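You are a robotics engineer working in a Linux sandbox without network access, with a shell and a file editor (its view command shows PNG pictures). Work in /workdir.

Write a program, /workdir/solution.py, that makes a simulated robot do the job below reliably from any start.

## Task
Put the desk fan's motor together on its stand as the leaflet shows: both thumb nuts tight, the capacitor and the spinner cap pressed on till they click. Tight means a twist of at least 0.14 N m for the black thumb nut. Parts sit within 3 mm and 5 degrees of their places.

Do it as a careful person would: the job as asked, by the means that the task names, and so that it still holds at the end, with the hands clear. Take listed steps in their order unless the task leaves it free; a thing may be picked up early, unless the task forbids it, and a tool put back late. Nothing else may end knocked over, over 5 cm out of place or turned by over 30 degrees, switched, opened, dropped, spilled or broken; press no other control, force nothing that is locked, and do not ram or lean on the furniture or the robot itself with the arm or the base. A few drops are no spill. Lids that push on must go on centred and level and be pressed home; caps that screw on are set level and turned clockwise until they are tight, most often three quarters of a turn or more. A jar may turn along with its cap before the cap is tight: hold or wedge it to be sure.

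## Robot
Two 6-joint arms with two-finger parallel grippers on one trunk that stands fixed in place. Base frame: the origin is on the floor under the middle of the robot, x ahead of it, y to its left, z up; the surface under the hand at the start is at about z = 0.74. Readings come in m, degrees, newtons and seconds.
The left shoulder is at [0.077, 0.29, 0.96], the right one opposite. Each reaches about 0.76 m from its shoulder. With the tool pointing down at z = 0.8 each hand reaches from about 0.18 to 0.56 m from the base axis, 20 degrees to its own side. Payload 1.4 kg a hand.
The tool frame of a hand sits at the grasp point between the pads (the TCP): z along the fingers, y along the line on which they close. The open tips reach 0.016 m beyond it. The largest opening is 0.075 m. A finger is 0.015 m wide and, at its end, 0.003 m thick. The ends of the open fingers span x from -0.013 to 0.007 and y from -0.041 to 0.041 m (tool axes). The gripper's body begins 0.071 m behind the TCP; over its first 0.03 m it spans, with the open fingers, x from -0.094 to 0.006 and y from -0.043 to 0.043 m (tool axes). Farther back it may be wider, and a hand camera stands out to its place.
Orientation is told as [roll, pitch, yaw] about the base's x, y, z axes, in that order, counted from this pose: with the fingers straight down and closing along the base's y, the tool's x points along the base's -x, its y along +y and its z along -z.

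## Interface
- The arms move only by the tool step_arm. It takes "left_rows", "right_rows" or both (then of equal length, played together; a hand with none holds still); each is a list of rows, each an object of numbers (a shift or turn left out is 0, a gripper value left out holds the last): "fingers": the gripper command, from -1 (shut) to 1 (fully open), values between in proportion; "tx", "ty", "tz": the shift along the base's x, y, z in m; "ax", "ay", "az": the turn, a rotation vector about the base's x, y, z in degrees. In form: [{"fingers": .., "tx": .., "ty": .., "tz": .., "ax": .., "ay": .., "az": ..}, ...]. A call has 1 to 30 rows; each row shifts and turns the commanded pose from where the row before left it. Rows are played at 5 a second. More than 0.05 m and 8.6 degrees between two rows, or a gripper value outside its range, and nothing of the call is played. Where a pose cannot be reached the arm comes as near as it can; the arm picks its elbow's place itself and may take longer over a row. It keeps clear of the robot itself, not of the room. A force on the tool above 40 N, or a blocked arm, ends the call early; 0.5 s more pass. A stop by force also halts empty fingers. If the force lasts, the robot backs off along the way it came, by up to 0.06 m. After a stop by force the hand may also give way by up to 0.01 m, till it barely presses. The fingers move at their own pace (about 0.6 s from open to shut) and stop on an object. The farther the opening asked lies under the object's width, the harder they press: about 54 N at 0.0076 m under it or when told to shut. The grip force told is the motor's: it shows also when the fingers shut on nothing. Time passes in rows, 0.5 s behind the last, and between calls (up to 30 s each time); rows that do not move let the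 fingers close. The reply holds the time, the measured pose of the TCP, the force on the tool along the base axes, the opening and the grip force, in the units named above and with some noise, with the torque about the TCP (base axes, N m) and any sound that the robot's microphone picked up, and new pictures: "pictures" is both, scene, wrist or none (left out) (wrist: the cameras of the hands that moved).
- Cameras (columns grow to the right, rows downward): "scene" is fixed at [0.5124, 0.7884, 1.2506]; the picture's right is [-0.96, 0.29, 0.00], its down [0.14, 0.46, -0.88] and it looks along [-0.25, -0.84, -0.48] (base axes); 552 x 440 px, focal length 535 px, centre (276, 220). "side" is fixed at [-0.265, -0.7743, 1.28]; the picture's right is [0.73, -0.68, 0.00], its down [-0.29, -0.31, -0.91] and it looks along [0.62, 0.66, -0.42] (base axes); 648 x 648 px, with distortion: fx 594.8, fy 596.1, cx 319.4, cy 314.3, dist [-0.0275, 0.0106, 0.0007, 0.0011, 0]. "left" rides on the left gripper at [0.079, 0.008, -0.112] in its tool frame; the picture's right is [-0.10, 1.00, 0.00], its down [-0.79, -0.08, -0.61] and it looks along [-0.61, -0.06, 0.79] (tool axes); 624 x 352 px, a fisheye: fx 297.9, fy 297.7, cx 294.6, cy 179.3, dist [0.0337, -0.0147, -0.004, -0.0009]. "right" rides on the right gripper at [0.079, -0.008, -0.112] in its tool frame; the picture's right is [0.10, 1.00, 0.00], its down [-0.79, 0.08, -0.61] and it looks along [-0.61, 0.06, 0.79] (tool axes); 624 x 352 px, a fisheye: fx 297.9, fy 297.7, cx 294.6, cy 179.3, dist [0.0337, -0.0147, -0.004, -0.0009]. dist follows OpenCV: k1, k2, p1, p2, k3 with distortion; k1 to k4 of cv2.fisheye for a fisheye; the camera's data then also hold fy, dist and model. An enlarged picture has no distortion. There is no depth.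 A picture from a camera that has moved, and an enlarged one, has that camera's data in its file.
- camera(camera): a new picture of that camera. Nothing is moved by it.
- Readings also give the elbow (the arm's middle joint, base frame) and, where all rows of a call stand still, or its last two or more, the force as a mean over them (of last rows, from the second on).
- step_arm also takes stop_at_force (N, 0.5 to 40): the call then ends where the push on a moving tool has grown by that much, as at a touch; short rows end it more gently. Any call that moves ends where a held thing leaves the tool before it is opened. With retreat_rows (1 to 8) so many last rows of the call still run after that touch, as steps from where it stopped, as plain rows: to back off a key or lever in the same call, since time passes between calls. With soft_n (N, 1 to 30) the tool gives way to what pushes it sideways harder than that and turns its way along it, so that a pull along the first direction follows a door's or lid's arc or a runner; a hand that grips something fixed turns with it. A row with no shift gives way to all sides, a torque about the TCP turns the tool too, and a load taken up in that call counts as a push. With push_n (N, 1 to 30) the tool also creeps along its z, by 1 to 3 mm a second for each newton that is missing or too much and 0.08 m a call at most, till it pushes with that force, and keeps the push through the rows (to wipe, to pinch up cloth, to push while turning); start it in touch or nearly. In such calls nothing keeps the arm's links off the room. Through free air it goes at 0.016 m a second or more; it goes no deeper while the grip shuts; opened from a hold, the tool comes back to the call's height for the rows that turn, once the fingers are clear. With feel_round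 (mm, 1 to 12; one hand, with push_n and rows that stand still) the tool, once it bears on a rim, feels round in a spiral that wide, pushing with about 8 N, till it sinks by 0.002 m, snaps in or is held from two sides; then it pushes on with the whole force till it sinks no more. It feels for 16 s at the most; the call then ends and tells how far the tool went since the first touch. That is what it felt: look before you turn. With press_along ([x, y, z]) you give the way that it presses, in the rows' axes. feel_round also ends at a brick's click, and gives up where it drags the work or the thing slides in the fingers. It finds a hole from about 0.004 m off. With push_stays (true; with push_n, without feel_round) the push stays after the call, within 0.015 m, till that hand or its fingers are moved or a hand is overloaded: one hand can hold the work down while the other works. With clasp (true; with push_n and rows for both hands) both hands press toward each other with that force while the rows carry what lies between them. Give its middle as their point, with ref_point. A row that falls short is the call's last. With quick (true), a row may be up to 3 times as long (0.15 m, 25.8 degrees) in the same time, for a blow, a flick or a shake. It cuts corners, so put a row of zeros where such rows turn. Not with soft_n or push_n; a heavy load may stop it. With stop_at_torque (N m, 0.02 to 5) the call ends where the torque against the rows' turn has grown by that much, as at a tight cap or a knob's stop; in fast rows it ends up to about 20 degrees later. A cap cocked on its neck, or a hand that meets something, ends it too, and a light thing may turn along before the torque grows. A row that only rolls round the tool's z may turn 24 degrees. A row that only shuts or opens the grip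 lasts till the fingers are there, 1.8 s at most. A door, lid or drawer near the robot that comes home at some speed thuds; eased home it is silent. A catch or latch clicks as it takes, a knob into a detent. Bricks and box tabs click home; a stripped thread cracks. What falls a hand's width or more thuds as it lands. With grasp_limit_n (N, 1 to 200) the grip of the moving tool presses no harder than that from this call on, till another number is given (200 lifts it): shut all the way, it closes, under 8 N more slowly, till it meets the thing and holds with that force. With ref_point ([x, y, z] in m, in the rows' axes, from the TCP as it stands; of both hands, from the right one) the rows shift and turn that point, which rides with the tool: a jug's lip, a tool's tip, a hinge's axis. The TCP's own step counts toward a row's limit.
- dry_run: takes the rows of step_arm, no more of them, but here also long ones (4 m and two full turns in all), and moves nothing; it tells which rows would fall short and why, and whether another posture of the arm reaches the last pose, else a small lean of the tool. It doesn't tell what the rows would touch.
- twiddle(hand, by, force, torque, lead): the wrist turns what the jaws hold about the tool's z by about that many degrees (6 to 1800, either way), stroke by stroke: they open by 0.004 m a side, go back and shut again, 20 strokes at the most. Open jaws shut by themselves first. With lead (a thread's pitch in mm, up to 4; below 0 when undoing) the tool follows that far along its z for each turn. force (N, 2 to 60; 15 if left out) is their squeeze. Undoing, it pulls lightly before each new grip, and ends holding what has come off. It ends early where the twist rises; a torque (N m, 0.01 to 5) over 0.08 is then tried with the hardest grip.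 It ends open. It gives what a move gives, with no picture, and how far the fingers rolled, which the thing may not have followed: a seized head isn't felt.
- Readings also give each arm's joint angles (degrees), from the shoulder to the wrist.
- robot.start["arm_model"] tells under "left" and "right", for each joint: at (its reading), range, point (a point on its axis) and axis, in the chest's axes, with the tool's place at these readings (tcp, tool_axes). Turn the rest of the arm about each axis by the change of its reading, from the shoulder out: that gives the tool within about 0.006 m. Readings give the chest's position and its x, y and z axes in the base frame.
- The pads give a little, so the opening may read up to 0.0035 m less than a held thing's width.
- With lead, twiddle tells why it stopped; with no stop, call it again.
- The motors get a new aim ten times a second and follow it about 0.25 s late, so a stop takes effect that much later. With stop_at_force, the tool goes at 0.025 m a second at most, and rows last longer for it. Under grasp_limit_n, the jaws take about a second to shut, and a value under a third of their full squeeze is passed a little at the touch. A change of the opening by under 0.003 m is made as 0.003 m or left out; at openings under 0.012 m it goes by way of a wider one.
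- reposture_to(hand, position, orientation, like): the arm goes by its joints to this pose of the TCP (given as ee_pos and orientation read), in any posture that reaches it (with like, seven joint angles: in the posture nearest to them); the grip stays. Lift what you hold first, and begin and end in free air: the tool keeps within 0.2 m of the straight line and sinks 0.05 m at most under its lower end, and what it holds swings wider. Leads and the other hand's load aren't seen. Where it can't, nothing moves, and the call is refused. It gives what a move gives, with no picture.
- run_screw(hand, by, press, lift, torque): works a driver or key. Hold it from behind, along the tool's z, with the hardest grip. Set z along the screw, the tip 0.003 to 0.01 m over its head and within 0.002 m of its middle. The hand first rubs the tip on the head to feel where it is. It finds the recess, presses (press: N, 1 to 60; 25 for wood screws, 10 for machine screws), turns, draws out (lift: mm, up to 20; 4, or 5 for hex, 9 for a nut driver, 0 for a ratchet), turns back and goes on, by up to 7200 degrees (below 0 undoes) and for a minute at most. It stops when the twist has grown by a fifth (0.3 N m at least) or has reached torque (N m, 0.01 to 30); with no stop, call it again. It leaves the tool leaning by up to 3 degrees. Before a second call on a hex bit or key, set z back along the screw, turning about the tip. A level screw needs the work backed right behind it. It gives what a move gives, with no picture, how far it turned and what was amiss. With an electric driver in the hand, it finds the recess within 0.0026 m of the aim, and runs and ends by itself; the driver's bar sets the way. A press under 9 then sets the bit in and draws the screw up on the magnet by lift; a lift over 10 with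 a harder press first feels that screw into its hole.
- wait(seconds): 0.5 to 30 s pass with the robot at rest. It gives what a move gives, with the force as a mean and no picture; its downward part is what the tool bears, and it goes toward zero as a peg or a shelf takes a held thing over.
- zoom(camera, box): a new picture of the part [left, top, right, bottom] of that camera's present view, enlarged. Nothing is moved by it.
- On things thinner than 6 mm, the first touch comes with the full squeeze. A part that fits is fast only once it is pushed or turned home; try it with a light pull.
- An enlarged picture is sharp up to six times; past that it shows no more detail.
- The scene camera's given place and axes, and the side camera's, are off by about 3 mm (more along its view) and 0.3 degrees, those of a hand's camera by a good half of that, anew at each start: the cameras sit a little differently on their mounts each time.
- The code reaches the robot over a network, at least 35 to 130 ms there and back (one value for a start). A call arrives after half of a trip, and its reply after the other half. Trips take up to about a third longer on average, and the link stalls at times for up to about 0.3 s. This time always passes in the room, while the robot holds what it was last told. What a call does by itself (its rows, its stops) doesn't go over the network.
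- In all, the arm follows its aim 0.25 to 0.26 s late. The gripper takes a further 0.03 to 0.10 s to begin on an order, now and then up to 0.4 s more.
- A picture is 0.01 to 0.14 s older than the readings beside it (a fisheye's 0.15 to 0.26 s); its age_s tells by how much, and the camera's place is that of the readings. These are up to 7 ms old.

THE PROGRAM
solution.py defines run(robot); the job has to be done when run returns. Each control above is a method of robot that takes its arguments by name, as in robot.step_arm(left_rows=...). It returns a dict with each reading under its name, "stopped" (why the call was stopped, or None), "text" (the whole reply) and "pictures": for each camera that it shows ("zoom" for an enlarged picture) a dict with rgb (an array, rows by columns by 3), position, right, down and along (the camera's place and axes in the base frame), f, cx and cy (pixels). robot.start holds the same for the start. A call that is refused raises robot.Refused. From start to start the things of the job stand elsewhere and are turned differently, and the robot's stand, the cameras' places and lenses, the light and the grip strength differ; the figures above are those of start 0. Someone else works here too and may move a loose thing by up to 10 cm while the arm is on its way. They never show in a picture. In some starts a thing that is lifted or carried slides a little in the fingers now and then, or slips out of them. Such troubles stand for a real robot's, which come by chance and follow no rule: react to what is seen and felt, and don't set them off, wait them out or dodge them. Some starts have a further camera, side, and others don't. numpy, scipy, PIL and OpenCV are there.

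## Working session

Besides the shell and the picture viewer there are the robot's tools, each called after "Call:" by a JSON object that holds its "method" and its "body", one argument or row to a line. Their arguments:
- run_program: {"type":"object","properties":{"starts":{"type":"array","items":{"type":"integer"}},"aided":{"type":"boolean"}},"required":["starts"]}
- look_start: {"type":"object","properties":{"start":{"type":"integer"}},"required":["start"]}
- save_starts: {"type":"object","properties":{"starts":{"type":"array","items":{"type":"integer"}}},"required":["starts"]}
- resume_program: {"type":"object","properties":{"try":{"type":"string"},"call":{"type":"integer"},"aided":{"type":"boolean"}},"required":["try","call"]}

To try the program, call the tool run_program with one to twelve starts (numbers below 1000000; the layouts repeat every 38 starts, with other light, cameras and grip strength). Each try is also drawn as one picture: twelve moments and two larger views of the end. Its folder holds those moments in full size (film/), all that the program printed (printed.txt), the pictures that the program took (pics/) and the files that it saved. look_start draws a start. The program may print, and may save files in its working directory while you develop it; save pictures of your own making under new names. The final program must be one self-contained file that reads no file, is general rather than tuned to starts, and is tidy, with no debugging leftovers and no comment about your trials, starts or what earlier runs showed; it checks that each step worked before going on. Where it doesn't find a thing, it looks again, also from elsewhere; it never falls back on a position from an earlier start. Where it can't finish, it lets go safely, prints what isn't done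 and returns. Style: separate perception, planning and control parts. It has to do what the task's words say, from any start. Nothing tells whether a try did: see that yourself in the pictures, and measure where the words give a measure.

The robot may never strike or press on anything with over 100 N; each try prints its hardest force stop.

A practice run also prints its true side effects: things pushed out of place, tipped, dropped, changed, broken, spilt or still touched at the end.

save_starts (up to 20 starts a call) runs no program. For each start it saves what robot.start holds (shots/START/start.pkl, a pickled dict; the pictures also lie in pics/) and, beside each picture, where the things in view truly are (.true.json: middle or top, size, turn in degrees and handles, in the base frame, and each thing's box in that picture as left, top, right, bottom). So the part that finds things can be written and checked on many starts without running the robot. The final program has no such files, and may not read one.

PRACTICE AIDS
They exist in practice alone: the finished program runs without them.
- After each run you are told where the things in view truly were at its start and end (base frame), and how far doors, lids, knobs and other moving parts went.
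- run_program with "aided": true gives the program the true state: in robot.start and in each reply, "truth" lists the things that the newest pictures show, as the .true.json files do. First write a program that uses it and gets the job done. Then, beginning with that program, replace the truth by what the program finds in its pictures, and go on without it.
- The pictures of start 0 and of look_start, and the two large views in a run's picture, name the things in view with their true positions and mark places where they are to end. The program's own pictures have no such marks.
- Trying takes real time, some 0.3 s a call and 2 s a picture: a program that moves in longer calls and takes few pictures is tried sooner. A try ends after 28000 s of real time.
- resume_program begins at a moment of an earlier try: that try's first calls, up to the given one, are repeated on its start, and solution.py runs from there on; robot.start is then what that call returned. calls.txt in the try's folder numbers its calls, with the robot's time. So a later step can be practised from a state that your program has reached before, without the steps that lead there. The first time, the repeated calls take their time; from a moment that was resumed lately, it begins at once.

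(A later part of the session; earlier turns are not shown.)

View /workdir/v/a.png

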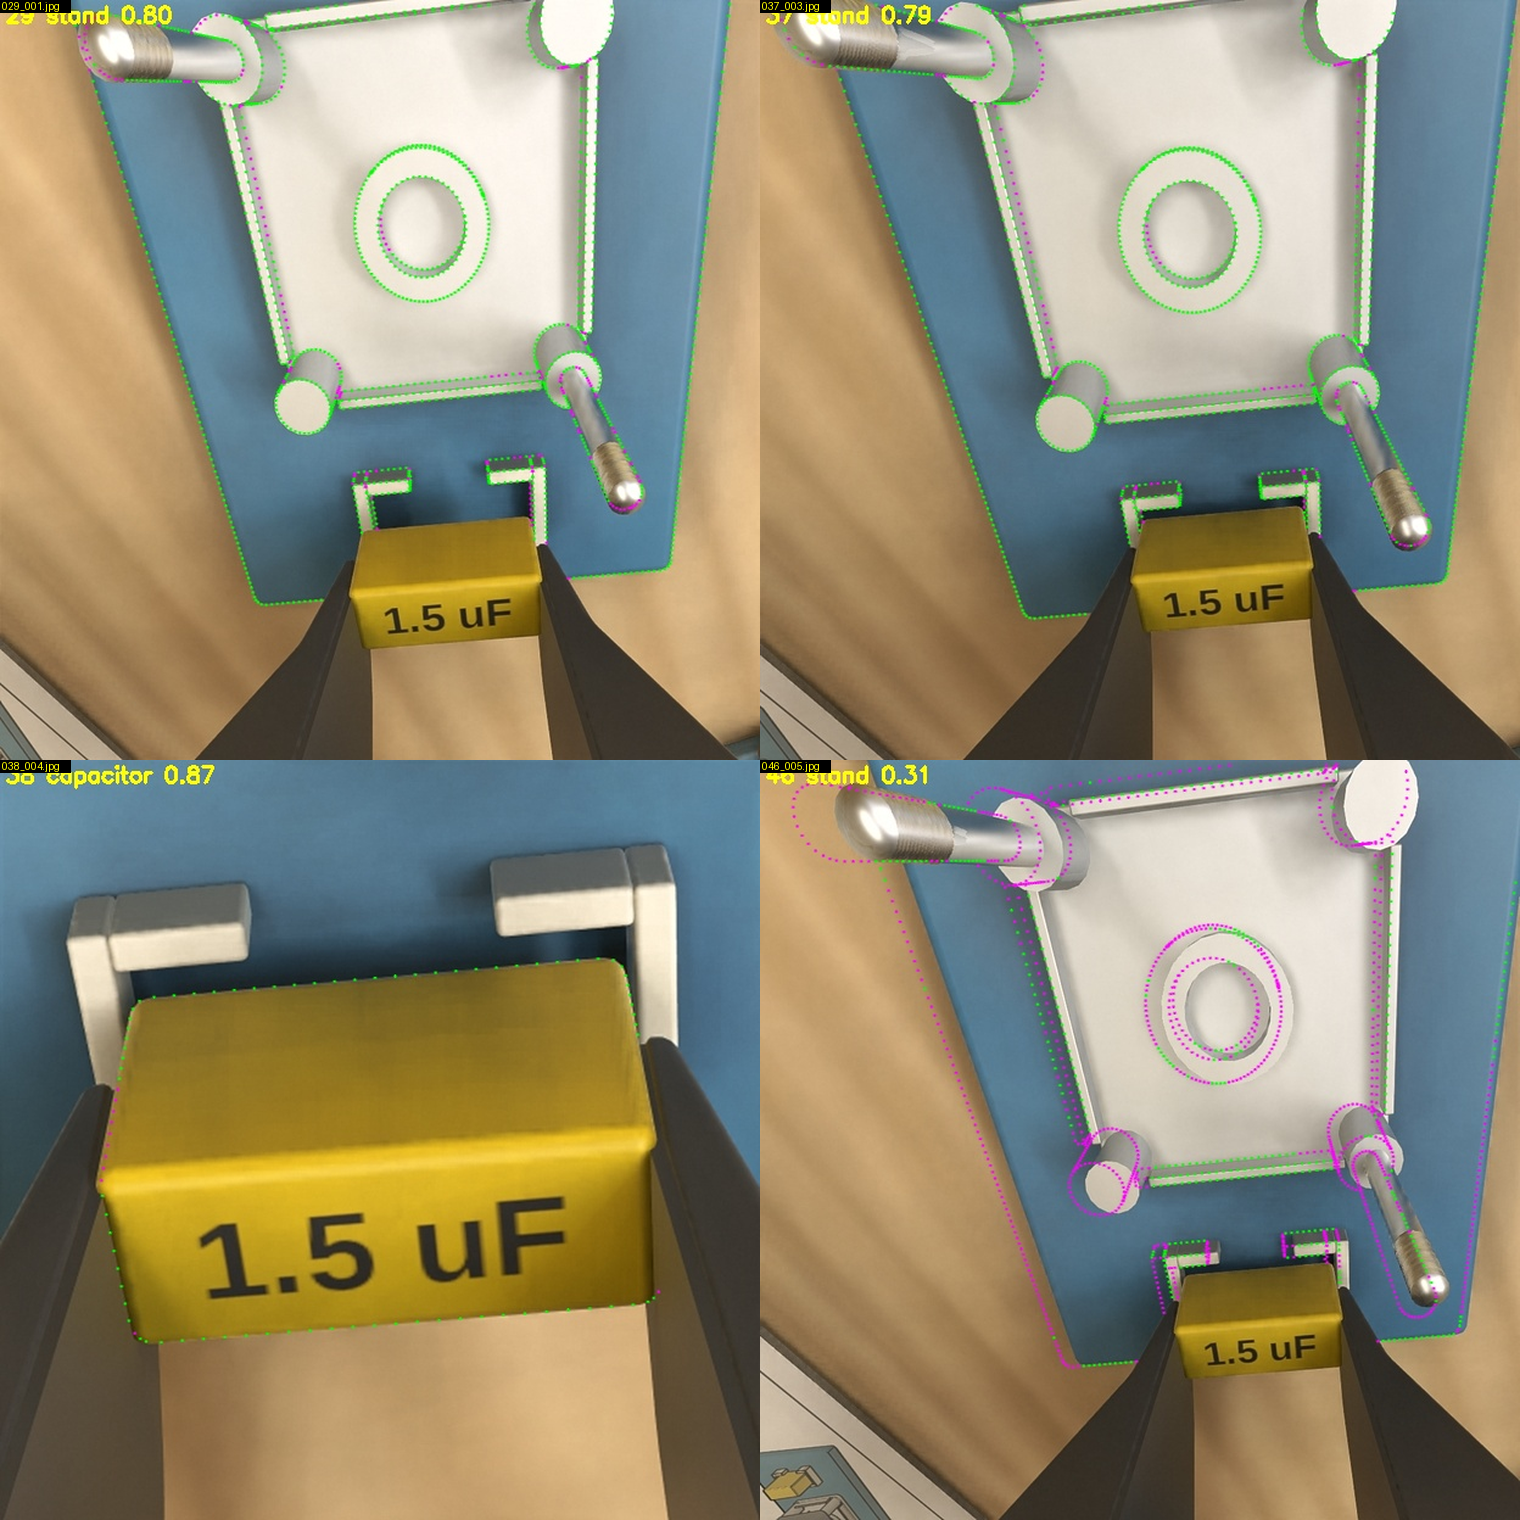

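```bash
cd /workdir; ls; wc -l src/*.py dev/*.py; cat src/00_head.py
```

```text
dev
mk.sh
pics
runs
shots
solution.py
src
start0
v
   137 src/00_head.py
   147 src/10_solid.py
   131 src/15_things.py
   209 src/20_fit.py
   150 src/30_kin.py
   146 src/35_world.py
   131 src/40_eyes.py
   223 src/50_plan.py
   140 src/60_arm.py
    72 src/65_seat.py
    64 src/70_job.py
    34 dev/ba.py
    67 dev/base.py
    26 dev/cal1.py
    44 dev/cal2.py
    40 dev/cal3.py
    40 dev/cal4.py
    22 dev/e1.py
    34 dev/e2.py
    61 dev/e3.py
    41 dev/e4.py
    17 dev/err0.py
    18 dev/fric2.py
   123 dev/harness.py
    21 dev/ins.py
    19 dev/kin0.py
    22 dev/lib.py
    28 dev/m2.py
    30 dev/m3.py
    30 dev/m4.py
    48 dev/m_blade.py
    22 dev/m_cap.py
    54 dev/m_finger.py
    28 dev/m_finger0.py
    29 dev/m_finger2.py
    30 dev/m_parts.py
    28 dev/m_stand.py
     9 dev/m_stand2.py
    17 dev/mont.py
     6 dev/p1.py
     9 dev/showlog.py
     7 dev/summ.py
    15 dev/summ2.py
    12 dev/t_cal.py
    14 dev/t_ekf.py
    22 dev/t_kin.py
    11 dev/t_kp.py
    22 dev/t_plan.py
    12 dev/t_reach.py
    11 dev/t_scale.py
    29 dev/t_self.py
    11 dev/t_show.py
     8 dev/t_show2.py
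     8 dev/t_tab.py
    34 dev/tri.py
    23 dev/x1.py
    16 dev/x2.py
    12 dev/x3.py
    33 dev/x4.py
    18 dev/x5.py
    25 dev/x6.py
    14 dev/x7.py
  2904 total
"""Puts the desk fan's motor together on its stand, in the order of the leaflet.

The parts of the program, from top to bottom:
  geometry    rotations and rigid poses (4 x 4 matrices, metres)
  shapes      the stand, the parts and the hand as convex solids with round holes
  perception  finds the parts by colour and fits their shapes to the edges in the pictures
  arm model   kinematics, and the error of the readings as learnt from the pictures
  planning    chooses views, grasps and paths that are in reach and clear
  control     moves the arms and takes the pictures
  the job     the steps of the leaflet, each checked before the next
"""
import functools
import itertools

import cv2
import numpy as np
from scipy.spatial import ConvexHull
from scipy.spatial.transform import Rotation

MM = 0.001
UP = np.array([0.0, 0.0, 1.0])


# ======================================================================================
# Geometry
# ======================================================================================

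def unit(v):
    v = np.asarray(v, float)
    return v / np.maximum(np.linalg.norm(v, axis=-1, keepdims=True), 1e-12)


def turn(vector):
    """Rotation matrix of a rotation vector in radians."""
    return cv2.Rodrigues(np.asarray(vector, float).reshape(3, 1))[0]


def turns(axis, radians):
    """Rotation matrices about one unit axis, for an array of angles."""
    cross = np.cross(np.eye(3), axis)
    radians = np.asarray(radians, float)[..., None, None]
    return np.eye(3) + np.sin(radians) * cross + (1 - np.cos(radians)) * (cross @ cross)


def turn_vector(rotation):
    return Rotation.from_matrix(rotation).as_rotvec()


def about(axis, degrees):
    return turn(unit(axis) * np.radians(degrees))


def yawed(degrees):
    return about(UP, degrees)


def swing(a, b):
    """The smallest rotation that takes direction a to direction b."""
    a, b = unit(a), unit(b)
    axis = np.cross(a, b)
    if np.linalg.norm(axis) < 1e-9:
        axis = np.cross(a, np.eye(3)[np.argmin(np.abs(a))])
    return about(axis, angle_between(a, b))


def angle_between(a, b):
    return float(np.degrees(np.arccos(np.clip(unit(a) @ unit(b), -1, 1))))


def heading(v):
    return float(np.degrees(np.arctan2(v[1], v[0])))


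def wrap(degrees, period=360.0):
    return (degrees + period / 2) % period - period / 2


def distance_to_line(points, a, b):
    """Of points from the stretch between a and b."""
    share = np.clip(np.sum((points - a) * (b - a), -1) / np.sum((b - a) ** 2, -1), 0, 1)
    return np.linalg.norm(points - a - share[..., None] * (b - a), axis=-1)


def pose(position=(0, 0, 0), rotation=None):
    """One pose, or a stack of them."""
    position, rotation = np.asarray(position, float), np.eye(3) if rotation is None else np.asarray(rotation)
    out = np.zeros(np.broadcast_shapes(position.shape[:-1], rotation.shape[:-2]) + (4, 4))
    out[..., :3, :3], out[..., :3, 3], out[..., 3, 3] = rotation, position, 1
    return out


def inverse(T):
    back = np.swapaxes(T[..., :3, :3], -1, -2)
    return pose(-np.einsum("...ij,...j->...i", back, T[..., :3, 3]), back)


def carry(T, points):
    """Points (or one point) moved by a pose, or by each pose of a stack."""
    points = np.asarray(points, float)
    origin = T[..., None, :3, 3] if points.ndim > 1 else T[..., :3, 3]
    return points @ np.swapaxes(T[..., :3, :3], -1, -2) + origin


def shifted(T, shift):
    return pose(T[..., :3, 3] + shift, T[..., :3, :3])


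def nudged(T, twist):
    """T shifted by twist[:3] and turned about its own origin by twist[3:]."""
    return pose(T[:3, 3] + twist[:3], turn(twist[3:]) @ T[:3, :3])


def twist_between(A, B):
    """The twist with nudged(A, twist) == B."""
    return np.r_[B[:3, 3] - A[:3, 3], turn_vector(B[:3, :3] @ A[:3, :3].T)]


def lever(offset):
    """Turns a twist into that of a point at this offset."""
    return np.block([[np.eye(3), np.cross(offset, np.eye(3))], [np.zeros((3, 3)), np.eye(3)]])


def both(rotation):
    """Rotates both halves of a twist."""
    return np.kron(np.eye(2), rotation)


def doubt_of(shift, tilt, spin=None, frame=np.eye(3)):
    """Covariance of a twist that is known to within shift (m), tilt and spin (degrees)."""
    angles = np.broadcast_to(tilt, 2).tolist() + [tilt if spin is None else spin]
    return both(frame) @ np.diag(np.r_[np.broadcast_to(shift, 3), np.radians(angles)] ** 2) @ both(frame).T


def tilt_of(T):
    return angle_between(T[:3, 2], UP)
```

```bash
cd /workdir; cat src/10_solid.py src/15_things.py
```

```text
# ======================================================================================
# Shapes
# ======================================================================================

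class Solid:
    """A convex body, given by points in mm, with round holes (x, y, radius) along z.

    It keeps points on its edges with the normals of the two faces that meet there. An edge
    shows in a picture where it is sharp or where it lies on the outline. A solid of weight 0
    only hides what is behind it. A sheet has no edges but the line through its points.
    """

    def __init__(self, points, holes=(), weight=1.0, spacing=1.5, sheet=False):
        points = np.asarray(points, float) * MM
        hull = ConvexHull(points)
        self.corners = points[hull.vertices]
        self.planes = hull.equations[np.unique(hull.equations.round(6) + 0.0, axis=0, return_index=True)[1]]
        self.holes = np.array(holes, float).reshape(-1, 3) * MM
        self.centre = (points.min(0) + points.max(0)) / 2
        self.half = points.max(0) - self.centre
        self.radius = np.linalg.norm(points - self.centre, axis=1).max()
        normals = hull.equations[:, :3]
        lines = []
        for face, (triangle, neighbours) in enumerate(zip(hull.simplices, hull.neighbors)):
            for k, other in enumerate(neighbours):
                if other > face and normals[face] @ normals[other] < 1 - 1e-8:
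                    lines.append((points[triangle[k - 1]], points[triangle[k - 2]], normals[face], normals[other]))
        if sheet:
            lines = [(a, b, UP, -UP) for a, b in zip(points, points[1:])]
        for x, y, r in self.holes:
            count = int(np.clip(r / MM * 6, 20, 60))
            for side, z in ((1, points[:, 2].max()), (-1, points[:, 2].min())):
                rim = ring(r * (1 + 3.3 / count ** 2), z, x, y, count)
                for a, b in zip(rim, np.roll(rim, 1, axis=0)):
                    lines.append((a, b, side * UP, unit([x, y, z] - (a + b) / 2)))
        rows = []
        for a, b, first, second in lines:
            length = np.linalg.norm(b - a)
            count = int(np.ceil(length / (spacing * MM)))
            rows += [np.r_[a + (b - a) * (k + 0.5) / count, (b - a) / length, first, second, weight * length / count]
                     for k in range(count)]
        self.edges = np.array(rows).reshape(-1, 13)

    def blocks(self, points, eye):
        """Whether the body stands between each point and the eye."""
        rays = eye - points
        lengths = np.linalg.norm(rays, axis=1)
        rays = rays / lengths[:, None]
        result = np.zeros(len(points), bool)
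        near = np.flatnonzero(np.linalg.norm(np.cross(self.centre - points, rays), axis=1) < self.radius)
        if len(near) == 0:
            return result
        start, rays = points[near], rays[near]
        slope = rays @ self.planes[:, :3].T
        height = start @ self.planes[:, :3].T + self.planes[:, 3] + 0.08 * MM
        reach = -height / np.where(np.abs(slope) < 1e-9, 1e-9, slope)
        enter = np.maximum(np.where(slope < -1e-9, reach, -np.inf).max(1), 0.0)
        leave = np.minimum(np.where(slope >= -1e-9, reach, np.inf).min(1), lengths[near])
        hit = leave > enter
        leave = np.where(hit, leave, enter)
        for x, y, r in self.holes:
            ends = [np.linalg.norm((start + rays * t[:, None])[:, :2] - (x, y), axis=1) for t in (enter, leave)]
            hit &= np.maximum(*ends) > r + 0.08 * MM
        result[near] = hit
        return result

    def distance(self, points):
        """A lower bound of each point's distance from the body; negative inside."""
        result = (points @ self.planes[:, :3].T + self.planes[:, 3]).max(1)
        for x, y, r in self.holes[self.holes[:, 2] > 10 * MM]:
            result = np.maximum(result, r - np.hypot(points[:, 0] - x, points[:, 1] - y))
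        return result


class Shape:
    """A rigid thing made of solids. Its probes are the points that stand for it in tests of clearance."""

    def __init__(self, solids, probe_spacing=3 * MM):
        self.solids = list(solids)
        self.corners = np.vstack([s.corners for s in self.solids])
        self.centre = (self.corners.min(0) + self.corners.max(0)) / 2
        self.radius = np.linalg.norm(self.corners - self.centre, axis=1).max()
        self.hull = self.corners[ConvexHull(self.corners).vertices]
        edges = np.vstack([s.edges for s in self.solids])
        self.probes = edges[np.unique(np.round(edges[:, :3] / probe_spacing), axis=0, return_index=True)[1], :3]
        edges = edges[edges[:, 12] > 0]
        self.points, self.tangents = edges[:, 0:3], edges[:, 3:6]
        self.first, self.second, self.lengths = edges[:, 6:9], edges[:, 9:12], edges[:, 12]
        self.sharp = np.einsum("ij,ij->i", self.first, self.second) < 0.75

    def blocks(self, points, eye):
        hidden = np.zeros(len(points), bool)
        for solid in self.solids:
            free = np.flatnonzero(~hidden)
            hidden[free] = solid.blocks(points[free], eye)
        return hidden

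    def distance(self, points, most):
        """Each point's distance from the shape, as far as it is less than most."""
        result = np.full(len(points), most)
        near = np.flatnonzero(np.linalg.norm(points - self.centre, axis=1) < self.radius + most)
        for solid in self.solids if len(near) else []:
            index = near[np.all(np.abs(points[near] - solid.centre) < solid.half + most, axis=1)]
            result[index] = np.minimum(result[index], solid.distance(points[index]))
        return result

    def edges_seen_from(self, eye):
        """Indices of the edge points that show from the eye (given in the shape's own frame)."""
        rays = eye - self.points
        first = np.einsum("ij,ij->i", rays, self.first) > 0
        second = np.einsum("ij,ij->i", rays, self.second) > 0
        index = np.flatnonzero((first != second) | (self.sharp & first))
        return index[~self.blocks(self.points[index], eye)]


def ring(radius, z, x=0.0, y=0.0, count=36):
    angles = (np.arange(count) + 0.5) * 2 * np.pi / count
    return np.c_[x + radius * np.cos(angles), y + radius * np.sin(angles), np.full(count, z)]


def lathe(profile, x=0.0, y=0.0, bore=0.0, count=36, **options):
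    """A round solid from (radius, z) pairs."""
    points = np.vstack([ring(r * (1 + 3.3 / count ** 2), z, x, y, count) for r, z in profile])
    return Solid(points, [(x, y, bore)] if bore else (), **options)


def cylinder(radius, bottom, top, x=0.0, y=0.0, **options):
    return lathe([(radius, bottom), (radius, top)], x, y, **options)


def box(xs, ys, zs, **options):
    return Solid(list(itertools.product(xs, ys, zs)), **options)


def slab(half, corner, bottom, top, **options):
    """A square plate with rounded corners."""
    spots = itertools.product((corner - half, half - corner), repeat=2)
    return Solid(np.vstack([ring(corner * 1.008, z, x, y, 24) for x, y in spots for z in (bottom, top)]), **options)


def rounded_box(xs, ys, zs, radius, **options):
    ball = np.vstack([ring(np.cos(a), np.sin(a), count=12) for a in np.radians(np.arange(-75, 76, 30))])
    ball = radius * ball / np.abs(ball).max(0)
    spots = itertools.product(*[(low + radius, high - radius) for low, high in (xs, ys, zs)])
    return Solid(np.vstack([ball + spot for spot in spots]), **options)




def corner_spots(half=25.5):
    return list(itertools.product((half, -half), repeat=2))


def stand_shape():
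    """The stand, seen from the motor's axis on the table; x points to the capacitor's clip."""
    solids = [rounded_box((-60, 85), (-55, 55), (2, 14), 2.7), slab(31.05, 4.7, 14, 17.45),
              cylinder(12, 17.45, 24.9, bore=7.9, count=48)]
    solids += [cylinder(5.15, 17.45, 37, x, y) for x, y in corner_spots()]
    tip = [(2.4 * np.cos(a), 84.2 + 2.4 * np.sin(a)) for a in np.radians([0, 20, 40, 60, 80])]
    for s in (1, -1):
        solids += [lathe([(2.4, 37)] + tip, 25.5 * s, 25.5 * s, count=24),
                   box((29.4 * s, 31.1 * s), (-21, 21), (17.45, 23.5)),
                   box((-21, 21), (29.4 * s, 31.1 * s), (17.45, 23.5)),
                   box((49.4, 71), (19 * s, 21.85 * s), (14, 20.7)),
                   box((49.4, 52.3), (9.1 * s, 19 * s), (14, 20.7)),
                   box((68.1, 71), (9.1 * s, 19 * s), (14, 20.7))]
    return Shape(solids)


def stator_shape():
    holes = [(x, y, 3.1) for x, y in corner_spots()] + [(0, 0, 18.25)]
    return Shape([slab(31, 5.2, 0, 18, holes=holes), cylinder(27, 18, 26, bore=19, weight=0),
                  cylinder(27, -8, 0, bore=19, weight=0)])


def rotor_shape():
    return Shape([lathe([(3, 0), (3.95, 1), (3.95, 16.2)], weight=0.3),
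                  lathe([(15.95, 16.2), (17.15, 17.4), (17.15, 33), (15.95, 34.2)], count=48),
                  lathe([(3.98, 34.2), (3.98, 68), (2.97, 69)]), lathe([(2.97, 69), (2.97, 104), (2, 105)])])


def cap_shape():
    dome = [(12.08 * np.cos(a), 12.1 + 10.05 * np.sin(a)) for a in np.radians([0, 8, 20, 32, 45, 58, 72, 86])]
    return Shape([cylinder(12.1, 0, 12.1), lathe(dome)])


def shell_shape():
    vents = [(19 * np.cos(a), 19 * np.sin(a), 3.87) for a in np.radians(np.arange(22.5, 360, 45))]
    solids = [slab(31, 5, 13, 16, holes=[(x, y, 3.1) for x, y in corner_spots()] + vents + [(0, 0, 4.3)]),
              cylinder(9, 16, 21, bore=4.3)]
    solids += [cylinder(5.4, 0, 13, x, y, bore=3.1, weight=0.5) for x, y in corner_spots()]
    for s in (1, -1):
        solids += [box((29.2 * s, 31 * s), (-21, 21), (4, 13), weight=0.5),
                   box((-21, 21), (29.2 * s, 31 * s), (4, 13), weight=0.5)]
    return Shape(solids)


def blade_shape():
    rim = np.array([(16.3, 7.4, 14.9), (32, 18.3, 14.9), (42.4, 29.3, 15.1), (49.3, 34.2, 15.2), (57.8, 36.2, 15.4),
                    (69.5, 33.1, 15.3), (86.3, 11.7, 10.8), (84, -19.3, 6.1), (65, -41.1, 2.8), (51.6, -45.4, 2.8),
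                    (40.4, -44, 2.6), (32.7, -39.2, 2.5), (25.9, -31.8, 2.5), (13.9, -11.6, 2.6)])
    return Shape([cylinder(18.05, 0, 25.9, bore=3.25, count=48)]
                 + [Solid(rim @ yawed(a).T, weight=0.15, sheet=True) for a in (0, 120, 240)])


def finger_solids(side, gap):
    """A finger in the tool's frame: its tip, its shank and its foot."""
    def section(z, back, inner, front_outer, back_outer):
        corners = [(6.7, inner), (6.7, front_outer), (back, inner), (back, back_outer)]
        return [(x, side * (gap / MM / 2 + y), z) for x, y in corners]

    end = [(x, side * (gap / MM / 2 + y), 16) for x in (-3.3, 5.5) for y in (0.7, 2.0)]
    knee, root = section(-13.2, -31, 0.8, 7.6, 4.1), section(-56, -68, 3, 25.7, 8)
    solids = [Solid(end + section(15, -4.3, 0.5, 2.6, 1.5) + knee, spacing=1.0), Solid(knee + root, spacing=3),
              Solid(root + section(-71, -94, 3, 25.7, 14), weight=0, spacing=6)]
    for solid in solids[:2]:
        solid.edges[np.min(np.abs(solid.edges[:, 2:3] / MM - (-13.2, -56)), axis=1) < 0.01, 12] = 0
    return solids


@functools.lru_cache(maxsize=None)
def hand_of_gap(millimetres):
    body = [box((-94, 7), (-50, 50), (-101, -70), weight=0, spacing=10),
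            cylinder(33, -170, -101, -44, weight=0, spacing=12, count=12),
            box((-90, 10), (-40, 40), (-275, -170), weight=0, spacing=20),
            box((-15, 80), (-14, 14), (-145, -125), weight=0, spacing=10)]
    fingers = finger_solids(1, millimetres * MM) + finger_solids(-1, millimetres * MM)
    shape = Shape(fingers + body)
    shape.sharp[:] = False
    return shape


def hand_shape(gap):
    """The hand in the tool's frame, without its camera."""
    return hand_of_gap(round(gap / MM * 2) / 2)


CAMERA_BODY = Shape([lathe([(12, -146), (22, -132), (22, -116), (12, -102)], 88, 0, count=8, weight=0, spacing=8)])
ROBOT_SHELF = Shape([box((-100, 150), (-420, 420), (835, 890), weight=0, spacing=10)])


class Kind:
    """A kind of thing. Lengths come in mm.

    fold: how many turns about its z look alike (0: it is round). two_way: it is the same upside down.
    seats: where it belongs on the stand. mouth: how far over a seat it begins to engage.
    widths: across x, y and, if it may be taken by its ends, z. holds: the heights at which the pads may take it.
    """

    def __init__(self, name, shape, fold, two_way=False, seats=(), mouth=0, widths=(), holds=(), weight=0.1):
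        self.name, self.shape, self.fold, self.two_way, self.weight = name, shape, fold, two_way, weight
        self.seats = [pose(np.array(seat) * MM) for seat in seats]
        self.mouth, self.widths, self.holds = mouth * MM, np.array(widths) * MM, np.array(holds) * MM
        self.flip = pose(2 * shape.centre * UP, about((0, 1, 0), 180))
        self.alike = pose(rotation=turns(UP, np.linspace(0, 2 * np.pi, fold or 36, endpoint=False)))
        if two_way:
            self.alike = np.concatenate([self.alike, self.alike @ self.flip])
        self.tumbles = len(widths) == 3


STAND = Kind("stand", stand_shape(), 1, widths=(62, 62), holds=(21,), weight=0)
BUSH = Kind("bush", Shape([cylinder(7.15, 0, 16.2, bore=4.3, count=48)]), 0, True,
            seats=[(0, 0, 18)], mouth=7, widths=(14, 14, 16), holds=(13, 11, 8))
STATOR = Kind("stator", stator_shape(), 4, True, seats=[(0, 0, 37)], mouth=49.5, widths=(62, 62), holds=(8, 11),
              weight=2.3)
ROTOR = Kind("rotor", rotor_shape(), 0, seats=[(0, 0, 22)], mouth=25, widths=(8, 8), holds=(56, 62), weight=1.5)
COLLAR = Kind("collar", Shape([cylinder(7.06, 0, 11.1, bore=4.35, count=48)]), 0, True,
              seats=[(0, 0, 56.2)], mouth=71, widths=(14, 14, 11), holds=(5.5, 7.5))
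SHELL = Kind("shell", shell_shape(), 4, seats=[(0, 0, 55)], mouth=59, widths=(62, 62), holds=(8, 11), weight=0.4)
NUT = Kind("thumb nut", Shape([cylinder(9.9, 3, 13.1, bore=2.9, count=48), cylinder(6, 0, 3, bore=2.9)]), 0,
           seats=[(25.5, 25.5, 71), (-25.5, -25.5, 71)], mouth=15.5, widths=(20, 20, 13), holds=(8, 10))
CAPACITOR = Kind("capacitor", Shape([rounded_box((-7, 7), (-18, 18), (0, 25), 1.6)]), 2,
                 seats=[(60.2, 0, 14)], mouth=7, widths=(14, 36, 25), holds=(16, 12.5))
BLADE = Kind("fan blade", blade_shape(), 3, seats=[(0, 0, 90.5)], mouth=36.5, widths=(36, 36), holds=(20.5, 22),
             weight=0.3)
CAP = Kind("spinner cap", cap_shape(), 0, seats=[(0, 0, 117)], mouth=10, widths=(24, 24, 21), holds=(7, 9))
SMALL_BOARD = Kind("small board", Shape([box((-135, 135), (-70, 70), (0, 8), spacing=3)], 8 * MM), 2)
LARGE_BOARD = Kind("large board", Shape([box((-145, 145), (-100, 100), (0, 8), spacing=3)], 8 * MM), 2)
```

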